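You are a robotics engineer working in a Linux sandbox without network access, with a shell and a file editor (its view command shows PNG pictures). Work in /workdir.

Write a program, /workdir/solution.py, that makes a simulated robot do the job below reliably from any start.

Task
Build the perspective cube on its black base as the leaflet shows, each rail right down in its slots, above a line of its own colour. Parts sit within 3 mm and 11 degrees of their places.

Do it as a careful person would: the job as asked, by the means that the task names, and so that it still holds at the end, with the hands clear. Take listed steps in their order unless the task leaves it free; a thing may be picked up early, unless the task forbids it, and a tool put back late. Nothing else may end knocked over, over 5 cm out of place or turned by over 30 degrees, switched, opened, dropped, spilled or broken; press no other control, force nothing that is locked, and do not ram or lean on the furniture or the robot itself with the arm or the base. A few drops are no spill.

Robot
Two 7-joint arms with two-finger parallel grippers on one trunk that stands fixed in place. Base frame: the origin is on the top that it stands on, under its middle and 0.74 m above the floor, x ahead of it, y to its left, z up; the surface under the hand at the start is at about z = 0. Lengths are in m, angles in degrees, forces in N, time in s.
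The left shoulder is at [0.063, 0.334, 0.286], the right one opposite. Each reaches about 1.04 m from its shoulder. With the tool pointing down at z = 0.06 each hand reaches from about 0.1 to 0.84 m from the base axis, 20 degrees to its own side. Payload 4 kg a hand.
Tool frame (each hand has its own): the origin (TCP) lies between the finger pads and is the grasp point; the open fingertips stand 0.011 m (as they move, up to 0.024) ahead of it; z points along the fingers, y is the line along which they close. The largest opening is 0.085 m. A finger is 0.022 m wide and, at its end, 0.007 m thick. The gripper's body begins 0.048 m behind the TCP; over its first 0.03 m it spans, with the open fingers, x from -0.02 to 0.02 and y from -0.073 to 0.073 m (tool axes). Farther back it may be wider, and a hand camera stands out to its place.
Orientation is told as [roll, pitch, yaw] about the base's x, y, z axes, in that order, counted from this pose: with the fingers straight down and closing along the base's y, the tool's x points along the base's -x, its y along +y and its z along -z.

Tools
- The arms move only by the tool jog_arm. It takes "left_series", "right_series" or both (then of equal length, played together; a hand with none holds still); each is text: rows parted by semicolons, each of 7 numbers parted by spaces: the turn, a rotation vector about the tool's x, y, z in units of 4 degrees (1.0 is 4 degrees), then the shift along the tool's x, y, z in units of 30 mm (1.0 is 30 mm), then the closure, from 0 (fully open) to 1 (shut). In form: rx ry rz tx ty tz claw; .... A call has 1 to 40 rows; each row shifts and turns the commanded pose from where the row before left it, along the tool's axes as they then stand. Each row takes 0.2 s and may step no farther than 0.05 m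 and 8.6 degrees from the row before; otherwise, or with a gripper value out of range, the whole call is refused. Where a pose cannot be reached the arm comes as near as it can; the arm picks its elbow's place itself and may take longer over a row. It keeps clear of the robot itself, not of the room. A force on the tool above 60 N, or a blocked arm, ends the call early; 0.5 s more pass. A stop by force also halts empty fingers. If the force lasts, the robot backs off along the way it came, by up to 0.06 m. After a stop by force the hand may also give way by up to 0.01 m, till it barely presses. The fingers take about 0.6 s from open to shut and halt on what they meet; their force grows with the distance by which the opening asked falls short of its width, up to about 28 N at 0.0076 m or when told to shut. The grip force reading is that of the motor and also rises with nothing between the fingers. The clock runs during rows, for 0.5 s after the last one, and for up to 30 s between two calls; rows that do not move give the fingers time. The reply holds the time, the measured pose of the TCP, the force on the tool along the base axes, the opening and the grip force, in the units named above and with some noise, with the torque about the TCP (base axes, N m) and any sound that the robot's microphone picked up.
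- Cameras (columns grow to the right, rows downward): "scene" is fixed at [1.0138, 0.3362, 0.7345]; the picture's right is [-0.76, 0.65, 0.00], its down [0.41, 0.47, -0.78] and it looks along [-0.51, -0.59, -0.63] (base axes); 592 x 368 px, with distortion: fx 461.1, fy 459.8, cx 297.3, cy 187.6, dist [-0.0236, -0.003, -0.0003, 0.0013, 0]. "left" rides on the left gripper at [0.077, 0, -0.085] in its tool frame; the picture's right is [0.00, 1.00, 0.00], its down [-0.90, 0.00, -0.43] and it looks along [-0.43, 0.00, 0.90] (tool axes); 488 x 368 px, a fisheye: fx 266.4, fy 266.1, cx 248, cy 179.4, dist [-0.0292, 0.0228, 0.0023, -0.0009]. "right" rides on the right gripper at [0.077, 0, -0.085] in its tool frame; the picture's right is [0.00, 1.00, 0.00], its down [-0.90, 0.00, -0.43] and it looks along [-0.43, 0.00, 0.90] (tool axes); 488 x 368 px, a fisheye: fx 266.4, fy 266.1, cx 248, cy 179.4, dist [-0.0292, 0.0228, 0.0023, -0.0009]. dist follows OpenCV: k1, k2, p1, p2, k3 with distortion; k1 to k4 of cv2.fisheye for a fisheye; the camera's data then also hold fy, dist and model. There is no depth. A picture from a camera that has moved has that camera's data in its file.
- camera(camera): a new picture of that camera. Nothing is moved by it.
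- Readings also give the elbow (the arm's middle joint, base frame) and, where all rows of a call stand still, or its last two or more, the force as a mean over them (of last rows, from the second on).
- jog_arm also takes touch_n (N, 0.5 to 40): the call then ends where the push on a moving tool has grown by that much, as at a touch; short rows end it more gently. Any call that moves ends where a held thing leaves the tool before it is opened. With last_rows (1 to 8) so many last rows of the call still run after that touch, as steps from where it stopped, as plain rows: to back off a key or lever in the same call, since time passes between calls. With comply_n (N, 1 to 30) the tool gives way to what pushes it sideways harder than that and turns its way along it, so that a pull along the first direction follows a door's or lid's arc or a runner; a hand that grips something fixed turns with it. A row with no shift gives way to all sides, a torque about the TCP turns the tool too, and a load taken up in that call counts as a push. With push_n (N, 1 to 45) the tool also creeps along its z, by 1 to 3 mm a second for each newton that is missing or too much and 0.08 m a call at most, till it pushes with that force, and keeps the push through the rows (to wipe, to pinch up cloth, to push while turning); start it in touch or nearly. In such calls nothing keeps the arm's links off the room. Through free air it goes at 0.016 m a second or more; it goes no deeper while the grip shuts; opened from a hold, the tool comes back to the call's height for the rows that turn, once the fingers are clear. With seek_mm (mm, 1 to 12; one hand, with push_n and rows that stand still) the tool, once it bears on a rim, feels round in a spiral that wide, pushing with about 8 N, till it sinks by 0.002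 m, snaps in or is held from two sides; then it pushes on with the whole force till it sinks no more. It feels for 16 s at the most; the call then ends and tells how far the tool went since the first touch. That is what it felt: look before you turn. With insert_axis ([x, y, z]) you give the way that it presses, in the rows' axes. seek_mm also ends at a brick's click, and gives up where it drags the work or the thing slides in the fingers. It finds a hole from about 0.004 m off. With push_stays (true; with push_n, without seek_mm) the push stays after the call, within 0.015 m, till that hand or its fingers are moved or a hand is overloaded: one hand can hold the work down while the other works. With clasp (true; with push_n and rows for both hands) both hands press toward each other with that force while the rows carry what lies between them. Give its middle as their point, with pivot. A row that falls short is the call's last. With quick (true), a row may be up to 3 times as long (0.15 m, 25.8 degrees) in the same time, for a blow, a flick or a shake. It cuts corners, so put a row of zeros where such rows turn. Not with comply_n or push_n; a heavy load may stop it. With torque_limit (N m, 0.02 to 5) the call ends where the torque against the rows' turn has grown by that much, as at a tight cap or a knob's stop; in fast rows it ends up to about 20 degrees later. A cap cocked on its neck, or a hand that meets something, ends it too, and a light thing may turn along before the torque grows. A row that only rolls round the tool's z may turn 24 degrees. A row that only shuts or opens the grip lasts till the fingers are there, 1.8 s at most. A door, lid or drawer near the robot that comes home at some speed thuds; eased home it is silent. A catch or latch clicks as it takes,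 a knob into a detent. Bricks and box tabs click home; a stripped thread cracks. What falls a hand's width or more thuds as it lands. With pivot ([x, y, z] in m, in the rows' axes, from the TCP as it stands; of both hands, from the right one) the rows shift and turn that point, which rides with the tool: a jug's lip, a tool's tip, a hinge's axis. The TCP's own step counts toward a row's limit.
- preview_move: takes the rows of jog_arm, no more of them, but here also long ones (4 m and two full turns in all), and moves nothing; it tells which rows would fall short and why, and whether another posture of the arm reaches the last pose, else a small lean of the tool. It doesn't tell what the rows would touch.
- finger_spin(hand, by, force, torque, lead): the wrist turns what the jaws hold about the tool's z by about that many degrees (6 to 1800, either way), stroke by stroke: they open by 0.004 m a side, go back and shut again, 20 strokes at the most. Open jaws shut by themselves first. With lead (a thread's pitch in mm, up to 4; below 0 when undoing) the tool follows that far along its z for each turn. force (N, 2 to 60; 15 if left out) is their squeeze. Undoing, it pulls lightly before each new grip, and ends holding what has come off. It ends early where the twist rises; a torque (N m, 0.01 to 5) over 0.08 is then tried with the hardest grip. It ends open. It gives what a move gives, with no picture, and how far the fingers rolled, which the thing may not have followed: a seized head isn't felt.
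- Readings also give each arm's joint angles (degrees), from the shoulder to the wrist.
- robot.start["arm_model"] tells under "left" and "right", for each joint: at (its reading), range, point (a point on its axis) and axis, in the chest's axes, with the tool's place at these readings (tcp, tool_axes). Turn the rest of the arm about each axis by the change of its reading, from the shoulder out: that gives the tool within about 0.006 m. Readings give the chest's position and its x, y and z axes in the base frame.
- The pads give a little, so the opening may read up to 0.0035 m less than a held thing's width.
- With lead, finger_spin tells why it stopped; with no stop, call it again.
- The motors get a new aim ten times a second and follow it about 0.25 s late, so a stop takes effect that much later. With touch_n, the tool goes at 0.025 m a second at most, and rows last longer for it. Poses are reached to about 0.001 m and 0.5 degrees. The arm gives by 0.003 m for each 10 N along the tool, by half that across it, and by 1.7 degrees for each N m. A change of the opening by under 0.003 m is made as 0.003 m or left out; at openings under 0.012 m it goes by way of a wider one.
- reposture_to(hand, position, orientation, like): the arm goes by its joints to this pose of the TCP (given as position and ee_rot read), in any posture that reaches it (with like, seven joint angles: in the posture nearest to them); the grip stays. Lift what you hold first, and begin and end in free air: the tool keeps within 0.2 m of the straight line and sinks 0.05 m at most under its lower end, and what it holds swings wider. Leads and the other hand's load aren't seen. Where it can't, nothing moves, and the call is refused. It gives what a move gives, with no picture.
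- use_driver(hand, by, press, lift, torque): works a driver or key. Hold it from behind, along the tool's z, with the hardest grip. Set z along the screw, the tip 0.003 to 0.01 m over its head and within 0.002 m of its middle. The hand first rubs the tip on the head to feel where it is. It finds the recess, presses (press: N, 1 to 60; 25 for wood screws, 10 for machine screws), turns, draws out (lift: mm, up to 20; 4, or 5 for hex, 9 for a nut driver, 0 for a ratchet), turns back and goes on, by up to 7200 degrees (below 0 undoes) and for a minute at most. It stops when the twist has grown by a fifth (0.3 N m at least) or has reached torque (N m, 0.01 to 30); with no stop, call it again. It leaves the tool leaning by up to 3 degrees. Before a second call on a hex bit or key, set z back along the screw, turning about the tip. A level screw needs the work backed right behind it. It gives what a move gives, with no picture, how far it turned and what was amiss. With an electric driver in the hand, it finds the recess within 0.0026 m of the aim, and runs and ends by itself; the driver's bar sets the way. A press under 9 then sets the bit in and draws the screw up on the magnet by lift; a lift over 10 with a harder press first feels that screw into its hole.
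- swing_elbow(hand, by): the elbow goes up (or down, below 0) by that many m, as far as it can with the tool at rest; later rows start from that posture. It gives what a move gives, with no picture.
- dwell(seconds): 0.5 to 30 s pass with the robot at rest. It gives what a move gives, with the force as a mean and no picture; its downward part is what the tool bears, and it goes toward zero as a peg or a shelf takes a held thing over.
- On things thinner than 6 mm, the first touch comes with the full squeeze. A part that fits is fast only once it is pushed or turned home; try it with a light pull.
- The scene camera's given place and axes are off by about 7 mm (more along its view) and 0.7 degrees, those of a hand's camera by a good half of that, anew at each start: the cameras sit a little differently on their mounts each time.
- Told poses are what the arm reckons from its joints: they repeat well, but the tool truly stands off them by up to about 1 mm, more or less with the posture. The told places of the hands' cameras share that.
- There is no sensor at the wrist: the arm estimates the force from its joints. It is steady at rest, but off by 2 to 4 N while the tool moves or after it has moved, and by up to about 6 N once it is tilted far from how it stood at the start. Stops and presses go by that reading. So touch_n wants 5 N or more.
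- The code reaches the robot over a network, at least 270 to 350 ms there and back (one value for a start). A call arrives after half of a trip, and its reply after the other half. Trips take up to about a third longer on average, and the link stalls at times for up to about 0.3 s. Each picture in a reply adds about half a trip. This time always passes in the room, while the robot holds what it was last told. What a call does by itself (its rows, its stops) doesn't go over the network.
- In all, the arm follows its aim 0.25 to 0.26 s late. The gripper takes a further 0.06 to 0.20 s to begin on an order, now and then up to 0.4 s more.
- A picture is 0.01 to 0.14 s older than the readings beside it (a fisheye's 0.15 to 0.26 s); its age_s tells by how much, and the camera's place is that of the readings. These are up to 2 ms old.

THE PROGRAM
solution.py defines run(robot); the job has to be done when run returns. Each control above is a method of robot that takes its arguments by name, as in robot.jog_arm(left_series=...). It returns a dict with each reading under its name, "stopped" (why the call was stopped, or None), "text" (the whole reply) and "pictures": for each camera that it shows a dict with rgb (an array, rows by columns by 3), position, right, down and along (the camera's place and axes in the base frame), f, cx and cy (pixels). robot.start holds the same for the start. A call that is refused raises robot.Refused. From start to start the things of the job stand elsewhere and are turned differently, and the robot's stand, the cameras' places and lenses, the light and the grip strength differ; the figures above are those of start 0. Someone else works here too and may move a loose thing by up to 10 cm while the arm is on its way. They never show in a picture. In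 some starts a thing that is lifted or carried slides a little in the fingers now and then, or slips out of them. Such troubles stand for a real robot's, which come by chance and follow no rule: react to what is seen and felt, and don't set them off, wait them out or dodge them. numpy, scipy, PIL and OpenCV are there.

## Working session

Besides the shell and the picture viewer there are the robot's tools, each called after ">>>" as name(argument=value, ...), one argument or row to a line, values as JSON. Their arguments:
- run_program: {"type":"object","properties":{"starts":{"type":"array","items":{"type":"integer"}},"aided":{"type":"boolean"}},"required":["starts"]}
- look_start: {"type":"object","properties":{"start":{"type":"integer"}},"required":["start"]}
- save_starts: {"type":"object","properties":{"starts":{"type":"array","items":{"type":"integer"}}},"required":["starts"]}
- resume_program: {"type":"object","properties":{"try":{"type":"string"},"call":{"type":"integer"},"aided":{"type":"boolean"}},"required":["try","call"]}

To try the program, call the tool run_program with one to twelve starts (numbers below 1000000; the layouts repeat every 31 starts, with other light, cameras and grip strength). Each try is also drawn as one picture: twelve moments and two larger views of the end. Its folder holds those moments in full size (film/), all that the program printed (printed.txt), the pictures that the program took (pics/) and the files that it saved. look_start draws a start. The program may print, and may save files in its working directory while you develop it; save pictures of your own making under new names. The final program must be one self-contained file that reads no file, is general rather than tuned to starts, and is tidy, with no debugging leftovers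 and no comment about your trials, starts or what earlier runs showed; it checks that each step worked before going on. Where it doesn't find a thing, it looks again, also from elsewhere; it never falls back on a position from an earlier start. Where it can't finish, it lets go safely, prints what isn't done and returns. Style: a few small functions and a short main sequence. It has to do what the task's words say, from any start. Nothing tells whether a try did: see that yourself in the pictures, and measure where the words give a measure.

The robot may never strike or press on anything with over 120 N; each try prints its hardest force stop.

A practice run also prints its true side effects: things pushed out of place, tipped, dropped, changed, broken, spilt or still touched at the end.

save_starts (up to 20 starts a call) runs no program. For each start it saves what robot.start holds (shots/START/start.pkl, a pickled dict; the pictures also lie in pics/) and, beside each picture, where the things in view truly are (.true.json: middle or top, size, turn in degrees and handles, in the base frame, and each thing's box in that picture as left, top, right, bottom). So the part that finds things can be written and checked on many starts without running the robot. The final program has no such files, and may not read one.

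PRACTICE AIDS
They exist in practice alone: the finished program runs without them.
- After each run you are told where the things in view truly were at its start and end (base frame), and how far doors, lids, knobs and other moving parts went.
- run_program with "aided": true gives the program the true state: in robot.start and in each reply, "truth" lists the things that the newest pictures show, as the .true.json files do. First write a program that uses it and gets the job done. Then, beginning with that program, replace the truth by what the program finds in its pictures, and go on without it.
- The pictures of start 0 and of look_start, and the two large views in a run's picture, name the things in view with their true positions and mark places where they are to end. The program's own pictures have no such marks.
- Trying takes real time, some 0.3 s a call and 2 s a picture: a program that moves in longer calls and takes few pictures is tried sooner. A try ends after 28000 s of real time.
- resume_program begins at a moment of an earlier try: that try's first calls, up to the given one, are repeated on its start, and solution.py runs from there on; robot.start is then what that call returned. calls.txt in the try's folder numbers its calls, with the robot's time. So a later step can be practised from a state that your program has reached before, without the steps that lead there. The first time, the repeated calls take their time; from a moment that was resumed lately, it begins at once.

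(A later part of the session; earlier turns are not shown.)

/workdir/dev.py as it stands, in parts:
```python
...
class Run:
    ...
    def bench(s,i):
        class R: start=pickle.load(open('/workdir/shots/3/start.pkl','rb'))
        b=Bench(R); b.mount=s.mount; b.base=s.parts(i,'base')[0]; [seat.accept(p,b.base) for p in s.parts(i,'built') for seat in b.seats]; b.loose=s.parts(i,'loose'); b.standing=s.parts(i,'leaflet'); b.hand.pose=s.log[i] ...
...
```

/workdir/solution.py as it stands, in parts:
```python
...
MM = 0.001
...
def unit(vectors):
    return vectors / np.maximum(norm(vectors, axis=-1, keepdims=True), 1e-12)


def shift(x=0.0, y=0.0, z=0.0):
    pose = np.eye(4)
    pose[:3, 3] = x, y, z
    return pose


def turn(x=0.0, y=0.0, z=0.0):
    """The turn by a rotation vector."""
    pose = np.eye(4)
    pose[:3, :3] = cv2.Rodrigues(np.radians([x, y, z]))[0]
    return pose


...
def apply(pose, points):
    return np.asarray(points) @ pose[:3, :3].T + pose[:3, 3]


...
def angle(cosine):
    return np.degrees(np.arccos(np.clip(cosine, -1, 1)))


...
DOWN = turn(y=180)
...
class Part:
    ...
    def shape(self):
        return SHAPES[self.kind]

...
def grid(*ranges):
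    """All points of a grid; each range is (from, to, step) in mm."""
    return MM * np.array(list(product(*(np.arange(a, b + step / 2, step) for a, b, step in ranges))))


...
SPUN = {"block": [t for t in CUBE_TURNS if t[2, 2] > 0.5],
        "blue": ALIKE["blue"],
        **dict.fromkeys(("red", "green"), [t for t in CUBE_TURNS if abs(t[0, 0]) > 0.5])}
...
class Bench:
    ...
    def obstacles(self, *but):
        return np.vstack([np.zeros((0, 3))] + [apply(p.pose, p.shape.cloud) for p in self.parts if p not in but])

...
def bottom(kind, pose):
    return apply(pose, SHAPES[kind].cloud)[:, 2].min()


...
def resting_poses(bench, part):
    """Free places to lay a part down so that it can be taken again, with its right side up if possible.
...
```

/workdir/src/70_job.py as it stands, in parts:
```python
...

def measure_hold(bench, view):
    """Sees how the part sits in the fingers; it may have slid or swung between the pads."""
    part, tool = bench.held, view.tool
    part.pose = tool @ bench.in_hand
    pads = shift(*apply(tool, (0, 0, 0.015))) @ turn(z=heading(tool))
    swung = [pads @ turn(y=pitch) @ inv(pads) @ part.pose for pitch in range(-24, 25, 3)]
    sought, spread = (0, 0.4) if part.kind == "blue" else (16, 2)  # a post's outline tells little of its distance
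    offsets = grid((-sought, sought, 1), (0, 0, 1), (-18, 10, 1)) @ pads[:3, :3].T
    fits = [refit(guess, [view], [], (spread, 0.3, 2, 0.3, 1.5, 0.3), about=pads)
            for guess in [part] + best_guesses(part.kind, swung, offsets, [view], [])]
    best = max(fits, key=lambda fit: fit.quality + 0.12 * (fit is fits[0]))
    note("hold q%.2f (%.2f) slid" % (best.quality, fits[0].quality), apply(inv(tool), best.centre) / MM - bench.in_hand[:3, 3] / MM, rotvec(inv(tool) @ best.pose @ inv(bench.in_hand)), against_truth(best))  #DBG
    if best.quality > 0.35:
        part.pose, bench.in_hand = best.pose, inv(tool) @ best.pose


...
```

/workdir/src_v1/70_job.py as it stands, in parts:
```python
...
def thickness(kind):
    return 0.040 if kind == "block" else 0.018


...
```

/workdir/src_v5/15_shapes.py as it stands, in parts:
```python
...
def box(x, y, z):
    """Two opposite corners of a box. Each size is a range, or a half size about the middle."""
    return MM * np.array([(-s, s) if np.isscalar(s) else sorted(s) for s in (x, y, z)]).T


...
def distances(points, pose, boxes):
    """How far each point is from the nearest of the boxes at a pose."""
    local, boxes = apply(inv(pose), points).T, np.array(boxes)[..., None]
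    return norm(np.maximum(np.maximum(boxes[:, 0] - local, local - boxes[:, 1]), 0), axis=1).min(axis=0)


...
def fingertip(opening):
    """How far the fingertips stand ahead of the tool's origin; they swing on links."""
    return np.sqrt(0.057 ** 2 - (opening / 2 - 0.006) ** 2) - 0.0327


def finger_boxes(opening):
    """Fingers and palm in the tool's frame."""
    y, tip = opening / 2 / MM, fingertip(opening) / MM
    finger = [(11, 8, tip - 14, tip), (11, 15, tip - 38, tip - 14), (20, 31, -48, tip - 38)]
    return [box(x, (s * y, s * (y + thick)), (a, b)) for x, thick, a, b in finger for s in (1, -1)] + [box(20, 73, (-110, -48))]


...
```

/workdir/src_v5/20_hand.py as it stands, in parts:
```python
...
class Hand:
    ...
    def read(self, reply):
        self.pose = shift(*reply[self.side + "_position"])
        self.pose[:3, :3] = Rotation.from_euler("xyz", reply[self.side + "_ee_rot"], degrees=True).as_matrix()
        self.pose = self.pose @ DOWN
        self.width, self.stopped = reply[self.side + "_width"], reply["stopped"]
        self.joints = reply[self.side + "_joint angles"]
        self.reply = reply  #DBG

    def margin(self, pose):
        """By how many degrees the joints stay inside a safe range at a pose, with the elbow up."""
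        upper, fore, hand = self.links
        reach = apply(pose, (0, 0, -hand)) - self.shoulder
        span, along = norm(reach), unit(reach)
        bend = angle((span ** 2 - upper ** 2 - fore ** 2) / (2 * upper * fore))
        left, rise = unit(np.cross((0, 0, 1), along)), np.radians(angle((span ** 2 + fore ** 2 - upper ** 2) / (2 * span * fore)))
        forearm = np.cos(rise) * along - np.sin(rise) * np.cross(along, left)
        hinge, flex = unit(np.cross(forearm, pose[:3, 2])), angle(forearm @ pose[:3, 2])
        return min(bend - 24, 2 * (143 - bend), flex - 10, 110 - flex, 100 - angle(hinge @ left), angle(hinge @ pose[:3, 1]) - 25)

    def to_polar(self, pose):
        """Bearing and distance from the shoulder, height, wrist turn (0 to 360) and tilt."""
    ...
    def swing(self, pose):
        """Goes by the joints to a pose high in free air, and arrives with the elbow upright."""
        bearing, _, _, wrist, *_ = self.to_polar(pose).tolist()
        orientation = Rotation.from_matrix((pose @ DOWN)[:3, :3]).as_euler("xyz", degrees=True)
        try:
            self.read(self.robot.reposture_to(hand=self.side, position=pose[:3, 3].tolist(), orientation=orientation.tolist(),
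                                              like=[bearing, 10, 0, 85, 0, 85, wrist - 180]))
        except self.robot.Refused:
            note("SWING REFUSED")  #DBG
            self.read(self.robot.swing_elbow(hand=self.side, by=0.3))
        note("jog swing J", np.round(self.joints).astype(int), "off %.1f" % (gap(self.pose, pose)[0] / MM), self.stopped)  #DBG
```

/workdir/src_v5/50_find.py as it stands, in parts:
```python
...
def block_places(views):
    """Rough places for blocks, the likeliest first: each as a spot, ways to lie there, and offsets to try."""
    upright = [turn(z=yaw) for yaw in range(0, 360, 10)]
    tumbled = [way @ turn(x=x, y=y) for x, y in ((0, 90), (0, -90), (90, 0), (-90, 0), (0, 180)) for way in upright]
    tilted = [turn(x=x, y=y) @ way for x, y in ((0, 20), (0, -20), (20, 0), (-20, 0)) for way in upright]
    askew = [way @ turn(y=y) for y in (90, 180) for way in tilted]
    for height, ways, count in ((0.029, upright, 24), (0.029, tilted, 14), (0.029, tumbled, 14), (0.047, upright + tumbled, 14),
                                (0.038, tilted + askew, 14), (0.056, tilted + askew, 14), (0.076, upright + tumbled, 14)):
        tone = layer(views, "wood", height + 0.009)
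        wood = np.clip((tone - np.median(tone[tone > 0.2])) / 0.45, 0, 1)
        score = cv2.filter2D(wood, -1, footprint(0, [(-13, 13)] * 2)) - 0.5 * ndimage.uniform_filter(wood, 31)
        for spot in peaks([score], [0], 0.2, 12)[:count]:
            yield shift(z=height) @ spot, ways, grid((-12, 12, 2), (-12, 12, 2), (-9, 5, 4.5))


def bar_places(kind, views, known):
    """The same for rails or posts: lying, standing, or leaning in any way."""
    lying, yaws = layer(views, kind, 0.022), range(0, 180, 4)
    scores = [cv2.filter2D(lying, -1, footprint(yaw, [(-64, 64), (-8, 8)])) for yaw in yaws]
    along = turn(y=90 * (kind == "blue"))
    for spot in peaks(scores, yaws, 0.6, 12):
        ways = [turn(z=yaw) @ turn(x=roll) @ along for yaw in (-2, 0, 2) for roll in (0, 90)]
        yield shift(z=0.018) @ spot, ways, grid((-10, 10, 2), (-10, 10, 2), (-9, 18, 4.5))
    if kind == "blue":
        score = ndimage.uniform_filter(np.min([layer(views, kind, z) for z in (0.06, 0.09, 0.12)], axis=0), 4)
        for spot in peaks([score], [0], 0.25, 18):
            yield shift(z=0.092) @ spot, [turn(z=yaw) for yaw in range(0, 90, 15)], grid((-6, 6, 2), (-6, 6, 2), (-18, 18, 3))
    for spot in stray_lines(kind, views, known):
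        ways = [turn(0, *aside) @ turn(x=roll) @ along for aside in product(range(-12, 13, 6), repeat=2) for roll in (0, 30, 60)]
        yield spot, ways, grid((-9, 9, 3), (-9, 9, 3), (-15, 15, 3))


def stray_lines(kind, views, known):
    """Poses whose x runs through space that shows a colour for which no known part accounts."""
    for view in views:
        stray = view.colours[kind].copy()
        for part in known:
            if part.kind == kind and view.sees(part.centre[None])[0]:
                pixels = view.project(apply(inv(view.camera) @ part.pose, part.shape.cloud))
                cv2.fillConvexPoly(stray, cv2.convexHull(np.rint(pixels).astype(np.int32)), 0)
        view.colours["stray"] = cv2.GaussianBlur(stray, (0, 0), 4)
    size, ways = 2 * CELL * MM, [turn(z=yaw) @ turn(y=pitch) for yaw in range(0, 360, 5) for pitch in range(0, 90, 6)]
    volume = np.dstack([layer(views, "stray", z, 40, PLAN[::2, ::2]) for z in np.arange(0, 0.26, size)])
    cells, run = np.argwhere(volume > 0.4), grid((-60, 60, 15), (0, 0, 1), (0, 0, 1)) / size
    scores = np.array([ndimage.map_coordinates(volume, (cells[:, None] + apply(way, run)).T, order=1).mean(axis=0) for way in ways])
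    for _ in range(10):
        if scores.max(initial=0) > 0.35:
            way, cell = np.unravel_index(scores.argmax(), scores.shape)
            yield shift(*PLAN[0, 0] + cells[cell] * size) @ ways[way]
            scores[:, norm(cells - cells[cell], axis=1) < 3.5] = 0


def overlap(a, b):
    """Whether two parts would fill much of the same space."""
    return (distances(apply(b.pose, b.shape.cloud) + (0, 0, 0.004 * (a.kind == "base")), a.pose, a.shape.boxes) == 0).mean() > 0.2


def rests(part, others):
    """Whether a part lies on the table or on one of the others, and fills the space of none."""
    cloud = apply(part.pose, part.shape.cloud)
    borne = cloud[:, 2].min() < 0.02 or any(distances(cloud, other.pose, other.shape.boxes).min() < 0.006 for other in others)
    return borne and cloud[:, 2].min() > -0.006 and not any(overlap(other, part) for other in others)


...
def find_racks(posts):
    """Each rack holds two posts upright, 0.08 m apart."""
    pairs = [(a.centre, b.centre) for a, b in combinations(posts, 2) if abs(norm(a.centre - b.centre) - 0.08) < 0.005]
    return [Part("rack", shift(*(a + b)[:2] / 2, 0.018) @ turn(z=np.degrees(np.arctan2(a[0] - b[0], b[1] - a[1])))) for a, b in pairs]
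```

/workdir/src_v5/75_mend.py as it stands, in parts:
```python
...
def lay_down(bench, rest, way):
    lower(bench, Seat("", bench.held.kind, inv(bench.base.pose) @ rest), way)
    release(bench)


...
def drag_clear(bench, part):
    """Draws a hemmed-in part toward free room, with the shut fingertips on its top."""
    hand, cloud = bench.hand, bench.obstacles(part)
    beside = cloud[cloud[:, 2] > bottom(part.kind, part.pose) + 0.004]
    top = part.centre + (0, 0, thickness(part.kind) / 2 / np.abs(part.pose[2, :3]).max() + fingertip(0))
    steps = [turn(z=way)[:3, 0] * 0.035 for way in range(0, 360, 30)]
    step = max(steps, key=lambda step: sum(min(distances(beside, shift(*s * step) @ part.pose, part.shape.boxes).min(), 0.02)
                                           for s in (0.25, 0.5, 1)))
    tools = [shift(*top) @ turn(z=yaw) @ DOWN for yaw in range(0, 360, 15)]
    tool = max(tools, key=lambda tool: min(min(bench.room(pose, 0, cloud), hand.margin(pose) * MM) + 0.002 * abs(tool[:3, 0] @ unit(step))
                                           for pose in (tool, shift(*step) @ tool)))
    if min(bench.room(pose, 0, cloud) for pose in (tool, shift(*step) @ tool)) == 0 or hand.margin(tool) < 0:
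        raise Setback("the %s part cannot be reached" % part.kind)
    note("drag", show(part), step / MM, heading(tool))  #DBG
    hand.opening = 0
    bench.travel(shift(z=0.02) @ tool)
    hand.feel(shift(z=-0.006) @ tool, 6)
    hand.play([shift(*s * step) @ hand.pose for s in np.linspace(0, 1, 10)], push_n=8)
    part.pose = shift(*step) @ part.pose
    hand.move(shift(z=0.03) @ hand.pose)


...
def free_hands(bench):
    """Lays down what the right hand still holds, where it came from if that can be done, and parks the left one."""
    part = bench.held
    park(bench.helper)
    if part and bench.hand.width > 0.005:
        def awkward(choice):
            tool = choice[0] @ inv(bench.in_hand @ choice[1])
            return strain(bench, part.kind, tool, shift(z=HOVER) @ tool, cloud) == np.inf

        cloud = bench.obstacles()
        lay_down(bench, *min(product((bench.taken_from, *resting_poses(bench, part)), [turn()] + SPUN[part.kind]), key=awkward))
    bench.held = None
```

```bash
cd /workdir && cp -r src src_v6 && python3 - <<'EOF'
import re
def sub(path, old, new):
    s = open(path).read()
    assert s.count(old) == 1, (path, old, s.count(old))
    open(path, "w").write(s.replace(old, new))

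sub("src/70_job.py", '''def measure_hold(bench, view):
    """Sees how the part sits in the fingers; it may have slid or swung between the pads."""''',
'''def measure_hold(bench, view, trust=0.12):
    """Sees how the part sits in the fingers; it may have slid or swung. trust favours the way that it sat before."""''')
sub("src/70_job.py", "fit.quality + 0.12 * (fit is fits[0])", "fit.quality + trust * (fit is fits[0])")
sub("src/70_job.py", """    measure_hold(bench, view)
    measure_bearers""", """    measure_hold(bench, view, trust=0 if attempt else 0.12)
    measure_bearers""")

sub("src/15_shapes.py", """    return [box(x, (s * y, s * (y + thick)), (a, b)) for x, thick, a, b in finger for s in (1, -1)] + [box(20, 73, (-110, -48))]
""", """    palm = box(20, 73, (-110, -48))
    return [box(x, (s * y, s * (y + thick)), (a, b)) for x, thick, a, b in finger for s in (1, -1)] + [palm]
""")
sub("src/20_hand.py", """        left, rise = unit(np.cross((0, 0, 1), along)), np.radians(angle((span ** 2 + fore ** 2 - upper ** 2) / (2 * span * fore)))
""", """        rise = np.radians(angle((span ** 2 + fore ** 2 - upper ** 2) / (2 * span * fore)))
        left = unit(np.cross((0, 0, 1), along))
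""")
sub("src/20_hand.py", """        return min(bend - 24, 2 * (143 - bend), flex - 10, 110 - flex, 100 - angle(hinge @ left), angle(hinge @ pose[:3, 1]) - 25)
""", """        return min(bend - 24, 2 * (143 - bend), flex - 10, 110 - flex,
                   100 - angle(hinge @ left), angle(hinge @ pose[:3, 1]) - 25)
""")
sub("src/20_hand.py", """            self.read(self.robot.reposture_to(hand=self.side, position=pose[:3, 3].tolist(), orientation=orientation.tolist(),
                                              like=[bearing, 10, 0, 85, 0, 85, wrist - 180]))
""", """            self.read(self.robot.reposture_to(
                hand=self.side, position=pose[:3, 3].tolist(), orientation=orientation.tolist(),
                like=[bearing, 10, 0, 85, 0, 85, wrist - 180]))
""")
sub("src/50_find.py", """    for height, ways, count in ((0.029, upright, 24), (0.029, tilted, 14), (0.029, tumbled, 14), (0.047, upright + tumbled, 14),
                                (0.038, tilted + askew, 14), (0.056, tilted + askew, 14), (0.076, upright + tumbled, 14)):
""", """    flat, leaning = upright + tumbled, tilted + askew
    for height, ways, count in ((0.029, upright, 24), (0.029, tilted, 14), (0.029, tumbled, 14), (0.047, flat, 14),
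                                (0.038, leaning, 14), (0.056, leaning, 14), (0.076, flat, 14)):
""")
sub("src/50_find.py", """            yield shift(z=0.092) @ spot, [turn(z=yaw) for yaw in range(0, 90, 15)], grid((-6, 6, 2), (-6, 6, 2), (-18, 18, 3))
""", """            ways = [turn(z=yaw) for yaw in range(0, 90, 15)]
            yield shift(z=0.092) @ spot, ways, grid((-6, 6, 2), (-6, 6, 2), (-18, 18, 3))
""")
sub("src/50_find.py", """        ways = [turn(0, *aside) @ turn(x=roll) @ along for aside in product(range(-12, 13, 6), repeat=2) for roll in (0, 30, 60)]
""", """        ways = [turn(0, *aside) @ turn(x=roll) @ along
                for aside in product(range(-12, 13, 6), repeat=2) for roll in (0, 30, 60)]
""")
sub("src/50_find.py", """    scores = np.array([ndimage.map_coordinates(volume, (cells[:, None] + apply(way, run)).T, order=1).mean(axis=0) for way in ways])
""", """    scores = np.array([ndimage.map_coordinates(volume, (cells[:, None] + apply(way, run)).T, order=1).mean(axis=0)
                       for way in ways])
""")
sub("src/50_find.py", """    return (distances(apply(b.pose, b.shape.cloud) + (0, 0, 0.004 * (a.kind == "base")), a.pose, a.shape.boxes) == 0).mean() > 0.2
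""", """    cloud = apply(b.pose, b.shape.cloud) + (0, 0, 0.004 * (a.kind == "base"))
    return (distances(cloud, a.pose, a.shape.boxes) == 0).mean() > 0.2
""")
sub("src/50_find.py", """    borne = cloud[:, 2].min() < 0.02 or any(distances(cloud, other.pose, other.shape.boxes).min() < 0.006 for other in others)
    return borne and cloud[:, 2].min() > -0.006 and not any(overlap(other, part) for other in others)
""", """    lowest = cloud[:, 2].min()
    borne = lowest < 0.02 or any(distances(cloud, other.pose, other.shape.boxes).min() < 0.006 for other in others)
    return borne and lowest > -0.006 and not any(overlap(other, part) for other in others)
""")
sub("src/50_find.py", """    return [Part("rack", shift(*(a + b)[:2] / 2, 0.018) @ turn(z=np.degrees(np.arctan2(a[0] - b[0], b[1] - a[1])))) for a, b in pairs]
""", """    return [Part("rack", shift(*(a + b)[:2] / 2, 0.018) @ turn(z=np.degrees(np.arctan2(a[0] - b[0], b[1] - a[1]))))
            for a, b in pairs]
""")
sub("src/75_mend.py", """    hand, cloud = bench.hand, bench.obstacles(part)
    beside = cloud[cloud[:, 2] > bottom(part.kind, part.pose) + 0.004]
    top = part.centre + (0, 0, thickness(part.kind) / 2 / np.abs(part.pose[2, :3]).max() + fingertip(0))
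    steps = [turn(z=way)[:3, 0] * 0.035 for way in range(0, 360, 30)]
    step = max(steps, key=lambda step: sum(min(distances(beside, shift(*s * step) @ part.pose, part.shape.boxes).min(), 0.02)
                                           for s in (0.25, 0.5, 1)))
    tools = [shift(*top) @ turn(z=yaw) @ DOWN for yaw in range(0, 360, 15)]
    tool = max(tools, key=lambda tool: min(min(bench.room(pose, 0, cloud), hand.margin(pose) * MM) + 0.002 * abs(tool[:3, 0] @ unit(step))
                                           for pose in (tool, shift(*step) @ tool)))
""", """    def freedom(step):
        return sum(min(distances(beside, shift(*s * step) @ part.pose, part.shape.boxes).min(), 0.02)
                   for s in (0.25, 0.5, 1))

    def ease(tool):
        room = min(min(bench.room(pose, 0, cloud), hand.margin(pose) * MM) for pose in (tool, shift(*step) @ tool))
        return room + 0.002 * abs(tool[:3, 0] @ unit(step))

    hand, cloud = bench.hand, bench.obstacles(part)
    beside = cloud[cloud[:, 2] > bottom(part.kind, part.pose) + 0.004]
    top = part.centre + (0, 0, thickness(part.kind) / 2 / np.abs(part.pose[2, :3]).max() + fingertip(0))
    step = max((turn(z=way)[:3, 0] * 0.035 for way in range(0, 360, 30)), key=freedom)
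    tool = max((shift(*top) @ turn(z=yaw) @ DOWN for yaw in range(0, 360, 15)), key=ease)
""")
sub("src/75_mend.py", """        cloud = bench.obstacles()
        lay_down(bench, *min(product((bench.taken_from, *resting_poses(bench, part)), [turn()] + SPUN[part.kind]), key=awkward))
""", """        cloud, rests = bench.obstacles(), (bench.taken_from, *resting_poses(bench, part))
        lay_down(bench, *min(product(rests, [turn()] + SPUN[part.kind]), key=awkward))
""".replace("rests", "places"))
EOF
./build.sh final; awk 'length>120 {print FNR": "length}' solution.py; grep -n -E "note\(|DBG|truth|keep\(|open\(|pickle" solution.py; python3 -m pyflakes solution.py 2>&1 | head
```

```text
1208 solution.py
283: 123
297: 122
350: 122
469: 123
500: 124
518: 121
659: 124
667: 123
771: 121
1191: 123
python3.13: No module named pyflakes
```

>>> run_program(
  starts=[120,121,122,123,124,125,126,127,128,129,130,131],
)

```text
start 120: the program ran to its end; ended at 1047 s after 418 calls; force stops 0; side effects: none; picture: runs/022_start120/film.png
truly, at the start (base frame, m): corner block middle [0.467, -0.677, 0.029], turned 7.0 degrees; corner block middle [0.34, -0.666, 0.029], turned 82.0 degrees; corner block middle [0.275, -0.682, 0.029], turned 93.0 degrees; corner block middle [0.117, -0.69, 0.025], turned 44.0 degrees; corner block middle [0.409, 0.065, 0.029], turned -119.0 degrees; corner block middle [0.341, 0.052, 0.029], turned -174.0 degrees; corner block middle [0.264, 0.073, 0.029], turned -29.0 degrees; corner block middle [0.142, -0.058, 0.029], turned 163.0 degrees; red rail middle [0.445, -0.552, 0.018], turned -89.0 degrees; red rail middle [0.39, -0.552, 0.018], turned -92.0 degrees; red rail middle [0.335, -0.552, 0.018], turned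 -88.0 degrees; red rail middle [0.28, -0.552, 0.018], turned -91.0 degrees; green rail middle [0.445, -0.082, 0.018], turned -89.0 degrees; green rail middle [0.39, -0.082, 0.018], turned -92.0 degrees; green rail middle [0.335, -0.082, 0.018], turned -88.0 degrees; green rail middle [0.28, -0.082, 0.018], turned -91.0 degrees
truly, at the end (base frame, m): corner block middle [0.206, -0.403, 0.047], turned 0.0 degrees; corner block middle [0.207, -0.404, 0.217], turned 0.0 degrees; corner block middle [0.377, -0.404, 0.047], turned 90.0 degrees; corner block middle [0.378, -0.234, 0.217], turned -180.0 degrees; corner block middle [0.378, -0.404, 0.217], turned 90.0 degrees; corner block middle [0.377, -0.234, 0.047], turned 180.0 degrees; corner block middle [0.207, -0.233, 0.047], turned -90.0 degrees; corner block middle [0.207, -0.233, 0.217], turned -90.0 degrees; red rail middle [0.377, -0.319, 0.047], turned 90.0 degrees; red rail middle [0.207, -0.318, 0.047], turned 90.0 degrees; red rail middle [0.378, -0.319, 0.217], turned 90.0 degrees; red rail middle [0.207, -0.32, 0.217], turned 90.0 degrees; green rail middle [0.292, -0.234, 0.047], turned 0.0 degrees; green rail middle [0.292, -0.404, 0.047], turned 0.0 degrees; green rail middle [0.293, -0.404, 0.217], turned 0.0 degrees; green rail middle [0.293, -0.234, 0.217], turned 0.0 degrees
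Not done: nothing

start 121: the program ran to its end; ended at 1088 s after 417 calls; force stops 0; side effects: none; picture: runs/022_start121/film.png
truly, at the start (base frame, m): corner block middle [0.543, -0.701, 0.029], turned 25.0 degrees; corner block middle [0.468, -0.67, 0.029], turned -169.0 degrees; corner block middle [0.375, -0.682, 0.029], turned 93.0 degrees; corner block middle [0.247, -0.694, 0.029], turned 37.0 degrees; corner block middle [0.572, 0.066, 0.029], turned 171.0 degrees; corner block middle [0.511, 0.033, 0.029], turned 103.0 degrees; corner block middle [0.375, 0.048, 0.029], turned -175.0 degrees; corner block middle [0.304, 0.071, 0.029], turned -27.0 degrees; red rail middle [0.545, -0.552, 0.018], turned -89.0 degrees; red rail middle [0.49, -0.552, 0.018], turned -92.0 degrees; red rail middle [0.435, -0.552, 0.018], turned -88.0 degrees; red rail middle [0.38, -0.552, 0.018], turned -91.0 degrees; green rail middle [0.545, -0.082, 0.018], turned -89.0 degrees; green rail middle [0.49, -0.082, 0.018], turned -92.0 degrees; green rail middle [0.435, -0.082, 0.018], turned -88.0 degrees; green rail middle [0.38, -0.082, 0.018], turned -91.0 degrees
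truly, at the end (base frame, m): corner block middle [0.475, -0.402, 0.047], turned 90.0 degrees; corner block middle [0.475, -0.401, 0.217], turned 90.0 degrees; corner block middle [0.304, -0.402, 0.047], turned 0.0 degrees; corner block middle [0.304, -0.402, 0.217], turned 0.0 degrees; corner block middle [0.474, -0.232, 0.217], turned -180.0 degrees; corner block middle [0.304, -0.232, 0.217], turned -90.0 degrees; corner block middle [0.474, -0.232, 0.047], turned 180.0 degrees; corner block middle [0.304, -0.232, 0.047], turned -90.0 degrees; red rail middle [0.474, -0.316, 0.217], turned 90.0 degrees; red rail middle [0.475, -0.317, 0.047], turned 90.0 degrees; red rail middle [0.304, -0.316, 0.047], turned 90.0 degrees; red rail middle [0.304, -0.316, 0.217], turned 90.0 degrees; green rail middle [0.389, -0.232, 0.217], turned 180.0 degrees; green rail middle [0.39, -0.232, 0.047], turned 180.0 degrees; green rail middle [0.389, -0.402, 0.047], turned 0.0 degrees; green rail middle [0.39, -0.401, 0.217], turned 0.0 degrees
Not done: nothing

start 122: the program ran to its end; ended at 1042 s after 415 calls; force stops 0; side effects: none; picture: runs/022_start122/film.png
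truly, at the start (base frame, m): corner block middle [0.539, -0.703, 0.029], turned 51.0 degrees; corner block middle [0.453, -0.705, 0.029], turned 63.0 degrees; corner block middle [0.362, -0.671, 0.029], turned -162.0 degrees; corner block middle [0.222, -0.693, 0.025], turned -75.0 degrees; corner block middle [0.59, 0.07, 0.027], turned 157.0 degrees; corner block middle [0.312, 0.064, 0.029], turned 162.0 degrees; corner block middle [0.386, 0.066, 0.029], turned -114.0 degrees; corner block middle [0.218, -0.027, 0.024], turned -6.0 degrees; red rail middle [0.545, -0.552, 0.018], turned -89.0 degrees; red rail middle [0.49, -0.552, 0.018], turned -92.0 degrees; red rail middle [0.435, -0.552, 0.018], turned -88.0 degrees; red rail middle [0.38, -0.552, 0.018], turned -91.0 degrees; green rail middle [0.545, -0.082, 0.018], turned -89.0 degrees; green rail middle [0.49, -0.082, 0.018], turned -92.0 degrees; green rail middle [0.435, -0.082, 0.018], turned -88.0 degrees; green rail middle [0.38, -0.082, 0.018], turned -91.0 degrees
truly, at the end (base frame, m): corner block middle [0.305, -0.403, 0.217], turned 0.0 degrees; corner block middle [0.475, -0.402, 0.047], turned 90.0 degrees; corner block middle [0.305, -0.402, 0.047], turned -1.0 degrees; corner block middle [0.475, -0.403, 0.217], turned 90.0 degrees; corner block middle [0.305, -0.233, 0.217], turned -90.0 degrees; corner block middle [0.305, -0.233, 0.047], turned -90.0 degrees; corner block middle [0.475, -0.232, 0.047], turned 180.0 degrees; corner block middle [0.474, -0.231, 0.217], turned -180.0 degrees; red rail middle [0.305, -0.317, 0.047], turned -90.0 degrees; red rail middle [0.474, -0.317, 0.047], turned -90.0 degrees; red rail middle [0.475, -0.317, 0.217], turned -90.0 degrees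; red rail middle [0.305, -0.318, 0.217], turned 90.0 degrees; green rail middle [0.39, -0.232, 0.217], turned 1.0 degrees; green rail middle [0.39, -0.232, 0.047], turned -180.0 degrees; green rail middle [0.39, -0.402, 0.047], turned 0.0 degrees; green rail middle [0.39, -0.403, 0.217], turned 0.0 degrees
Not done: nothing

start 123: the program ran to its end; ended at 1071 s after 448 calls; force stops 0; side effects: none; picture: runs/022_start123/film.png
truly, at the start (base frame, m): corner block middle [0.535, -0.682, 0.029], turned -90.0 degrees; corner block middle [0.435, -0.683, 0.029], turned -70.0 degrees; corner block middle [0.336, -0.706, 0.029], turned 64.0 degrees; corner block middle [0.213, -0.695, 0.024], turned -165.0 degrees; corner block middle [0.537, 0.067, 0.029], turned -123.0 degrees; corner block middle [0.455, 0.048, 0.029], turned -86.0 degrees; corner block middle [0.353, 0.08, 0.029], turned -92.0 degrees; corner block middle [0.23, -0.019, 0.027], turned -4.0 degrees; red rail middle [0.545, -0.552, 0.018], turned -89.0 degrees; red rail middle [0.49, -0.552, 0.018], turned -92.0 degrees; red rail middle [0.435, -0.552, 0.018], turned -88.0 degrees; red rail middle [0.38, -0.552, 0.018], turned -91.0 degrees; green rail middle [0.545, -0.082, 0.018], turned -89.0 degrees; green rail middle [0.49, -0.082, 0.018], turned -92.0 degrees; green rail middle [0.435, -0.082, 0.018], turned -88.0 degrees; green rail middle [0.38, -0.082, 0.018], turned -91.0 degrees
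truly, at the end (base frame, m): corner block middle [0.305, -0.403, 0.217], turned 0.0 degrees; corner block middle [0.475, -0.403, 0.047], turned 90.0 degrees; corner block middle [0.305, -0.403, 0.047], turned 0.0 degrees; corner block middle [0.475, -0.233, 0.217], turned 180.0 degrees; corner block middle [0.475, -0.404, 0.217], turned 89.0 degrees; corner block middle [0.475, -0.232, 0.047], turned -180.0 degrees; corner block middle [0.305, -0.232, 0.047], turned -90.0 degrees; corner block middle [0.305, -0.231, 0.217], turned -90.0 degrees; red rail middle [0.475, -0.317, 0.047], turned -90.0 degrees; red rail middle [0.476, -0.318, 0.217], turned 90.0 degrees; red rail middle [0.305, -0.317, 0.047], turned 90.0 degrees; red rail middle [0.305, -0.318, 0.217], turned 90.0 degrees; green rail middle [0.39, -0.403, 0.047], turned 180.0 degrees; green rail middle [0.391, -0.232, 0.217], turned 180.0 degrees; green rail middle [0.39, -0.233, 0.047], turned 180.0 degrees; green rail middle [0.39, -0.403, 0.217], turned 180.0 degrees
Setback: the fingers did not get hold of the green part
Not done: nothing

start 124: the program ran to its end; ended at 1035 s after 420 calls; force stops 0; side effects: none; picture: runs/022_start124/film.png
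truly, at the start (base frame, m): corner block middle [0.535, -0.632, 0.029], turned -90.0 degrees; corner block middle [0.461, -0.653, 0.029], turned 112.0 degrees; corner block middle [0.391, -0.653, 0.029], turned 42.0 degrees; corner block middle [0.295, -0.632, 0.029], turned 174.0 degrees; corner block middle [0.535, 0.098, 0.029], turned -2.0 degrees; corner block middle [0.438, 0.099, 0.029], turned 12.0 degrees; corner block middle [0.375, 0.098, 0.029], turned -175.0 degrees; corner block middle [0.253, 0.082, 0.029], turned -104.0 degrees; red rail middle [0.545, -0.502, 0.018], turned -89.0 degrees; red rail middle [0.49, -0.502, 0.018], turned -92.0 degrees; red rail middle [0.435, -0.502, 0.018], turned -88.0 degrees; red rail middle [0.38, -0.502, 0.018], turned -91.0 degrees; green rail middle [0.545, -0.032, 0.018], turned -89.0 degrees; green rail middle [0.49, -0.032, 0.018], turned -92.0 degrees; green rail middle [0.435, -0.032, 0.018], turned -88.0 degrees; green rail middle [0.38, -0.032, 0.018], turned -91.0 degrees
truly, at the end (base frame, m): corner block middle [0.476, -0.352, 0.217], turned 90.0 degrees; corner block middle [0.475, -0.352, 0.047], turned 90.0 degrees; corner block middle [0.306, -0.351, 0.217], turned 0.0 degrees; corner block middle [0.305, -0.351, 0.047], turned -1.0 degrees; corner block middle [0.475, -0.181, 0.047], turned 180.0 degrees; corner block middle [0.475, -0.181, 0.217], turned 180.0 degrees; corner block middle [0.305, -0.181, 0.047], turned -90.0 degrees; corner block middle [0.306, -0.18, 0.217], turned -90.0 degrees; red rail middle [0.305, -0.267, 0.047], turned -90.0 degrees; red rail middle [0.476, -0.267, 0.047], turned -90.0 degrees; red rail middle [0.475, -0.267, 0.217], turned 90.0 degrees;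 red rail middle [0.306, -0.266, 0.217], turned 90.0 degrees; green rail middle [0.391, -0.181, 0.217], turned 180.0 degrees; green rail middle [0.39, -0.181, 0.047], turned 180.0 degrees; green rail middle [0.39, -0.352, 0.047], turned 0.0 degrees; green rail middle [0.391, -0.352, 0.217], turned 0.0 degrees
Not done: nothing

start 125: the program ran to its end; ended at 1022 s after 418 calls; force stops 0; side effects: none; picture: runs/022_start125/film.png
truly, at the start (base frame, m): corner block middle [0.5, -0.623, 0.029], turned -43.0 degrees; corner block middle [0.405, -0.632, 0.029], turned 5.0 degrees; corner block middle [0.256, -0.653, 0.029], turned -176.0 degrees; corner block middle [0.161, -0.63, 0.02], turned -62.0 degrees; corner block middle [0.53, 0.122, 0.029], turned -109.0 degrees; corner block middle [0.387, 0.094, 0.029], turned 176.0 degrees; corner block middle [0.318, 0.094, 0.029], turned -118.0 degrees; corner block middle [0.181, 0.036, 0.027], turned 171.0 degrees; red rail middle [0.495, -0.502, 0.018], turned -89.0 degrees; red rail middle [0.44, -0.502, 0.018], turned -92.0 degrees; red rail middle [0.385, -0.502, 0.018], turned -88.0 degrees; red rail middle [0.33, -0.502, 0.018], turned -91.0 degrees; green rail middle [0.495, -0.032, 0.018], turned -89.0 degrees; green rail middle [0.44, -0.032, 0.018], turned -92.0 degrees; green rail middle [0.385, -0.032, 0.018], turned -88.0 degrees; green rail middle [0.33, -0.032, 0.018], turned -91.0 degrees
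truly, at the end (base frame, m): corner block middle [0.426, -0.351, 0.047], turned 90.0 degrees; corner block middle [0.255, -0.352, 0.047], turned 0.0 degrees; corner block middle [0.255, -0.352, 0.217], turned 0.0 degrees; corner block middle [0.426, -0.181, 0.217], turned -180.0 degrees; corner block middle [0.426, -0.351, 0.217], turned 90.0 degrees; corner block middle [0.426, -0.181, 0.047], turned 180.0 degrees; corner block middle [0.255, -0.181, 0.047], turned -90.0 degrees; corner block middle [0.255, -0.181, 0.217], turned -90.0 degrees; red rail middle [0.426, -0.265, 0.217], turned -90.0 degrees; red rail middle [0.425, -0.266, 0.047], turned -90.0 degrees; red rail middle [0.255, -0.267, 0.047], turned 90.0 degrees; red rail middle [0.256, -0.268, 0.217], turned 90.0 degrees; green rail middle [0.341, -0.181, 0.217], turned -180.0 degrees; green rail middle [0.341, -0.181, 0.047], turned 180.0 degrees; green rail middle [0.34, -0.352, 0.047], turned -180.0 degrees; green rail middle [0.341, -0.351, 0.217], turned -180.0 degrees
Not done: nothing

start 126: the program ran to its end; ended at 1132 s after 446 calls; force stops 0; side effects: none; picture: runs/022_start126/film.png
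truly, at the start (base frame, m): corner block middle [0.535, -0.682, 0.029], turned -90.0 degrees; corner block middle [0.455, -0.682, 0.029], turned 5.0 degrees; corner block middle [0.386, -0.689, 0.029], turned 108.0 degrees; corner block middle [0.295, -0.682, 0.029], turned 174.0 degrees; corner block middle [0.535, 0.048, 0.029], turned -2.0 degrees; corner block middle [0.455, 0.048, 0.029], turned -86.0 degrees; corner block middle [0.375, 0.048, 0.029], turned -175.0 degrees; corner block middle [0.261, 0.057, 0.029], turned 17.0 degrees; red rail middle [0.545, -0.552, 0.018], turned -89.0 degrees; red rail middle [0.49, -0.552, 0.018], turned -92.0 degrees; red rail middle [0.435, -0.552, 0.018], turned -88.0 degrees; red rail middle [0.38, -0.552, 0.018], turned -91.0 degrees; green rail middle [0.545, -0.082, 0.018], turned -89.0 degrees; green rail middle [0.49, -0.082, 0.018], turned -92.0 degrees; green rail middle [0.435, -0.082, 0.018], turned -88.0 degrees; green rail middle [0.38, -0.082, 0.018], turned -91.0 degrees
truly, at the end (base frame, m): corner block middle [0.475, -0.402, 0.217], turned 90.0 degrees; corner block middle [0.475, -0.402, 0.047], turned 90.0 degrees; corner block middle [0.305, -0.403, 0.217], turned 0.0 degrees; corner block middle [0.305, -0.402, 0.047], turned 0.0 degrees; corner block middle [0.475, -0.231, 0.217], turned -180.0 degrees; corner block middle [0.475, -0.231, 0.047], turned 180.0 degrees; corner block middle [0.305, -0.232, 0.047], turned -90.0 degrees; corner block middle [0.305, -0.231, 0.217], turned -90.0 degrees; red rail middle [0.305, -0.317, 0.047], turned 90.0 degrees; red rail middle [0.475, -0.318, 0.047], turned -90.0 degrees; red rail middle [0.476, -0.317, 0.217], turned -90.0 degrees; red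 rail middle [0.305, -0.317, 0.217], turned 90.0 degrees; green rail middle [0.39, -0.402, 0.047], turned 180.0 degrees; green rail middle [0.391, -0.231, 0.217], turned -180.0 degrees; green rail middle [0.39, -0.232, 0.047], turned 0.0 degrees; green rail middle [0.391, -0.403, 0.217], turned -180.0 degrees
Setback: the arm did not get there (stopped in row 6 (right hand): the held thing left the tool; the commanded pose is now the measured one)
Not done: nothing

start 127: the program ran to its end; ended at 1286 s after 513 calls; force stops 0; side effects: cube red3 is still touched; picture: runs/022_start127/film.png
truly, at the start (base frame, m): corner block middle [0.556, -0.685, 0.029], turned -53.0 degrees; corner block middle [0.435, -0.691, 0.029], turned 176.0 degrees; corner block middle [0.356, -0.708, 0.029], turned -67.0 degrees; corner block middle [0.211, -0.69, 0.02], turned -47.0 degrees; corner block middle [0.592, 0.069, 0.026], turned -163.0 degrees; corner block middle [0.455, 0.048, 0.029], turned -86.0 degrees; corner block middle [0.519, 0.035, 0.029], turned 29.0 degrees; corner block middle [0.228, 0.029, 0.026], turned -102.0 degrees; red rail middle [0.545, -0.552, 0.018], turned -89.0 degrees; red rail middle [0.49, -0.552, 0.018], turned -92.0 degrees; red rail middle [0.435, -0.552, 0.018], turned -88.0 degrees; red rail middle [0.38, -0.552, 0.018], turned -91.0 degrees; green rail middle [0.545, -0.082, 0.018], turned -89.0 degrees; green rail middle [0.49, -0.082, 0.018], turned -92.0 degrees; green rail middle [0.435, -0.082, 0.018], turned -88.0 degrees; green rail middle [0.38, -0.082, 0.018], turned -91.0 degrees
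truly, at the end (base frame, m): corner block middle [0.304, -0.404, 0.217], turned 0.0 degrees; corner block middle [0.475, -0.403, 0.047], turned 90.0 degrees; corner block middle [0.305, -0.403, 0.047], turned 0.0 degrees; corner block middle [0.305, -0.233, 0.047], turned -90.0 degrees; corner block middle [0.305, -0.233, 0.217], turned -90.0 degrees; corner block middle [0.474, -0.233, 0.047], turned -180.0 degrees; corner block middle [0.475, -0.404, 0.217], turned 90.0 degrees; corner block middle [0.474, -0.234, 0.217], turned 180.0 degrees; red rail middle [0.475, -0.318, 0.047], turned -90.0 degrees; red rail middle [0.304, -0.318, 0.047], turned 90.0 degrees; red rail middle [0.419, -0.475, 0.077], turned -96.0 degrees; red rail middle [0.38, -0.552, 0.018], turned -91.0 degrees; green rail middle [0.39, -0.234, 0.217], turned 180.0 degrees; green rail middle [0.39, -0.233, 0.047], turned 180.0 degrees; green rail middle [0.39, -0.403, 0.047], turned -180.0 degrees; green rail middle [0.39, -0.404, 0.217], turned -180.0 degrees
Setback: the arm did not get there (stopped in row 5 (right hand): the held thing left the tool; the commanded pose is now the measured one)
Setback: the arm did not get there (stopped in row 9 (right hand): the held thing left the tool; the commanded pose is now the measured one)
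Setback: the block part is no longer there
Setback: the arm did not get there (stopped in row 6 (right hand): the held thing left the tool; the commanded pose is now the measured one)
Setback: the block part has slipped out of the fingers
Setback: there is no clear way
Setback: there is no clear way
Setback: there is no clear way
Setback: there is no clear way
Setback: there is no clear way
Setback: there is no clear way
Setback: there is no clear way
Setback: there is no clear way
Setback: there is no clear way
Setback: there is no clear way
Setback: there is no clear way
Setback: there is no clear way
Setback: there is no clear way
Setback: there is no clear way
Setback: there is no clear way
Setback: there is no clear way
Not done: top red rail 1, top red rail 2

start 128: the program ran to its end; ended at 999 s after 412 calls; force stops 0; side effects: none; picture: runs/022_start128/film.png
truly, at the start (base frame, m): corner block middle [0.485, -0.682, 0.029], turned -90.0 degrees; corner block middle [0.405, -0.682, 0.029], turned 5.0 degrees; corner block middle [0.325, -0.682, 0.029], turned 93.0 degrees; corner block middle [0.229, -0.682, 0.029], turned 69.0 degrees; corner block middle [0.525, 0.067, 0.029], turned -44.0 degrees; corner block middle [0.405, 0.048, 0.029], turned -86.0 degrees; corner block middle [0.304, 0.04, 0.029], turned -8.0 degrees; corner block middle [0.231, 0.008, 0.029], turned 112.0 degrees; red rail middle [0.495, -0.552, 0.018], turned -89.0 degrees; red rail middle [0.44, -0.552, 0.018], turned -92.0 degrees; red rail middle [0.385, -0.552, 0.018], turned -88.0 degrees; red rail middle [0.33, -0.552, 0.018], turned -91.0 degrees; green rail middle [0.495, -0.082, 0.018], turned -89.0 degrees; green rail middle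 [0.44, -0.082, 0.018], turned -92.0 degrees; green rail middle [0.385, -0.082, 0.018], turned -88.0 degrees; green rail middle [0.33, -0.082, 0.018], turned -91.0 degrees
truly, at the end (base frame, m): corner block middle [0.426, -0.402, 0.047], turned 90.0 degrees; corner block middle [0.256, -0.402, 0.047], turned 0.0 degrees; corner block middle [0.426, -0.401, 0.217], turned 90.0 degrees; corner block middle [0.256, -0.401, 0.217], turned 0.0 degrees; corner block middle [0.425, -0.231, 0.217], turned -180.0 degrees; corner block middle [0.425, -0.232, 0.047], turned -180.0 degrees; corner block middle [0.256, -0.232, 0.047], turned -90.0 degrees; corner block middle [0.256, -0.232, 0.217], turned -90.0 degrees; red rail middle [0.425, -0.316, 0.217], turned -89.0 degrees; red rail middle [0.426, -0.317, 0.047], turned 90.0 degrees; red rail middle [0.255, -0.317, 0.047], turned 90.0 degrees; red rail middle [0.256, -0.316, 0.217], turned 90.0 degrees; green rail middle [0.341, -0.401, 0.217], turned 180.0 degrees; green rail middle [0.34, -0.231, 0.047], turned -180.0 degrees; green rail middle [0.341, -0.402, 0.047], turned 0.0 degrees; green rail middle [0.341, -0.231, 0.217], turned 0.0 degrees
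Not done: nothing

start 129: the program ran to its end; ended at 1042 s after 417 calls; force stops 0; side effects: none; picture: runs/022_start129/film.png
truly, at the start (base frame, m): corner block middle [0.575, -0.704, 0.029], turned 0.0 degrees; corner block middle [0.463, -0.698, 0.029], turned 5.0 degrees; corner block middle [0.406, -0.707, 0.029], turned -3.0 degrees; corner block middle [0.255, -0.696, 0.029], turned 141.0 degrees; corner block middle [0.54, 0.073, 0.029], turned 68.0 degrees; corner block middle [0.455, 0.048, 0.029], turned -86.0 degrees; corner block middle [0.343, 0.06, 0.029], turned 30.0 degrees; corner block middle [0.369, 0.175, 0.02], turned 114.0 degrees; red rail middle [0.545, -0.552, 0.018], turned -89.0 degrees; red rail middle [0.49, -0.552, 0.018], turned -92.0 degrees; red rail middle [0.435, -0.552, 0.018], turned -88.0 degrees; red rail middle [0.343, -0.542, 0.018], turned -92.0 degrees; green rail middle [0.545, -0.082, 0.018], turned -89.0 degrees; green rail middle [0.49, -0.082, 0.018], turned -92.0 degrees; green rail middle [0.435, -0.082, 0.018], turned -88.0 degrees; green rail middle [0.38, -0.082, 0.018], turned -91.0 degrees
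truly, at the end (base frame, m): corner block middle [0.475, -0.403, 0.217], turned 90.0 degrees; corner block middle [0.475, -0.402, 0.047], turned 90.0 degrees; corner block middle [0.306, -0.403, 0.217], turned 0.0 degrees; corner block middle [0.305, -0.402, 0.047], turned 0.0 degrees; corner block middle [0.475, -0.231, 0.217], turned -180.0 degrees; corner block middle [0.475, -0.232, 0.047], turned -180.0 degrees; corner block middle [0.305, -0.232, 0.047], turned -90.0 degrees; corner block middle [0.305, -0.232, 0.217], turned -90.0 degrees; red rail middle [0.475, -0.317, 0.217], turned 90.0 degrees; red rail middle [0.475, -0.317, 0.047], turned 90.0 degrees; red rail middle [0.305, -0.318, 0.047], turned -90.0 degrees; red rail middle [0.306, -0.318, 0.217], turned 90.0 degrees; green rail middle [0.391, -0.232, 0.217], turned -180.0 degrees; green rail middle [0.39, -0.232, 0.047], turned -180.0 degrees; green rail middle [0.39, -0.402, 0.047], turned 0.0 degrees; green rail middle [0.39, -0.403, 0.217], turned 0.0 degrees
Not done: nothing

start 130: the program ran to its end; ended at 1080 s after 447 calls; force stops 0; side effects: none; picture: runs/022_start130/film.png
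truly, at the start (base frame, m): corner block middle [0.564, -0.706, 0.029], turned 128.0 degrees; corner block middle [0.455, -0.682, 0.029], turned 5.0 degrees; corner block middle [0.357, -0.663, 0.029], turned 2.0 degrees; corner block middle [0.295, -0.682, 0.029], turned 174.0 degrees; corner block middle [0.577, 0.031, 0.029], turned -167.0 degrees; corner block middle [0.497, 0.038, 0.029], turned -140.0 degrees; corner block middle [0.375, 0.048, 0.029], turned -175.0 degrees; corner block middle [0.272, 0.018, 0.029], turned -138.0 degrees; red rail middle [0.545, -0.552, 0.018], turned -89.0 degrees; red rail middle [0.49, -0.552, 0.018], turned -92.0 degrees; red rail middle [0.435, -0.552, 0.018], turned -88.0 degrees; red rail middle [0.38, -0.552, 0.018], turned -91.0 degrees; green rail middle [0.545, -0.082, 0.018], turned -89.0 degrees; green rail middle [0.49, -0.082, 0.018], turned -92.0 degrees; green rail middle [0.435, -0.082, 0.018], turned -88.0 degrees; green rail middle [0.38, -0.082, 0.018], turned -91.0 degrees
truly, at the end (base frame, m): corner block middle [0.476, -0.402, 0.047], turned 91.0 degrees; corner block middle [0.306, -0.402, 0.047], turned 0.0 degrees; corner block middle [0.476, -0.402, 0.217], turned 90.0 degrees; corner block middle [0.306, -0.402, 0.217], turned 0.0 degrees; corner block middle [0.476, -0.231, 0.217], turned -180.0 degrees; corner block middle [0.476, -0.232, 0.047], turned 180.0 degrees; corner block middle [0.306, -0.232, 0.047], turned -90.0 degrees; corner block middle [0.306, -0.232, 0.217], turned -90.0 degrees; red rail middle [0.476, -0.317, 0.047], turned 90.0 degrees; red rail middle [0.477, -0.315, 0.217], turned 90.0 degrees; red rail middle [0.306, -0.318, 0.047], turned 90.0 degrees;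 red rail middle [0.307, -0.318, 0.217], turned 90.0 degrees; green rail middle [0.392, -0.231, 0.217], turned -179.0 degrees; green rail middle [0.39, -0.232, 0.047], turned -180.0 degrees; green rail middle [0.391, -0.402, 0.047], turned 180.0 degrees; green rail middle [0.392, -0.403, 0.217], turned -180.0 degrees
Setback: the block part is no longer there
Not done: nothing

start 131: the program ran to its end; ended at 1090 s after 449 calls; force stops 0; side effects: none; picture: runs/022_start131/film.png
truly, at the start (base frame, m): corner block middle [0.468, -0.699, 0.029], turned 92.0 degrees; corner block middle [0.407, -0.66, 0.029], turned 2.0 degrees; corner block middle [0.275, -0.682, 0.029], turned 93.0 degrees; corner block middle [0.201, -0.697, 0.029], turned 146.0 degrees; corner block middle [0.435, 0.048, 0.029], turned -2.0 degrees; corner block middle [0.34, 0.063, 0.029], turned -107.0 degrees; corner block middle [0.275, 0.048, 0.029], turned -175.0 degrees; corner block middle [0.175, 0.06, 0.029], turned 134.0 degrees; red rail middle [0.445, -0.552, 0.018], turned -89.0 degrees; red rail middle [0.39, -0.552, 0.018], turned -92.0 degrees; red rail middle [0.335, -0.552, 0.018], turned -88.0 degrees; red rail middle [0.242, -0.547, 0.018], turned 96.0 degrees; green rail middle [0.445, -0.082, 0.018], turned -89.0 degrees; green rail middle [0.39, -0.082, 0.018], turned -92.0 degrees; green rail middle [0.335, -0.082, 0.018], turned -88.0 degrees; green rail middle [0.28, -0.082, 0.018], turned -91.0 degrees
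truly, at the end (base frame, m): corner block middle [0.376, -0.401, 0.217], turned 90.0 degrees; corner block middle [0.205, -0.231, 0.217], turned -90.0 degrees; corner block middle [0.375, -0.401, 0.047], turned 91.0 degrees; corner block middle [0.205, -0.402, 0.217], turned 0.0 degrees; corner block middle [0.375, -0.231, 0.047], turned 180.0 degrees; corner block middle [0.205, -0.231, 0.047], turned -90.0 degrees; corner block middle [0.375, -0.231, 0.217], turned -180.0 degrees; corner block middle [0.205, -0.402, 0.047], turned 0.0 degrees; red rail middle [0.375, -0.317, 0.047], turned -90.0 degrees; red rail middle [0.376, -0.316, 0.217], turned -90.0 degrees; red rail middle [0.204, -0.316, 0.047], turned 90.0 degrees; red rail middle [0.205, -0.316, 0.217], turned -90.0 degrees; green rail middle [0.29, -0.402, 0.047], turned 0.0 degrees; green rail middle [0.29, -0.231, 0.047], turned 0.0 degrees; green rail middle [0.291, -0.402, 0.217], turned 0.0 degrees; green rail middle [0.29, -0.23, 0.217], turned 0.0 degrees
Setback: the fingers did not get hold of the red part
Not done: nothing
```

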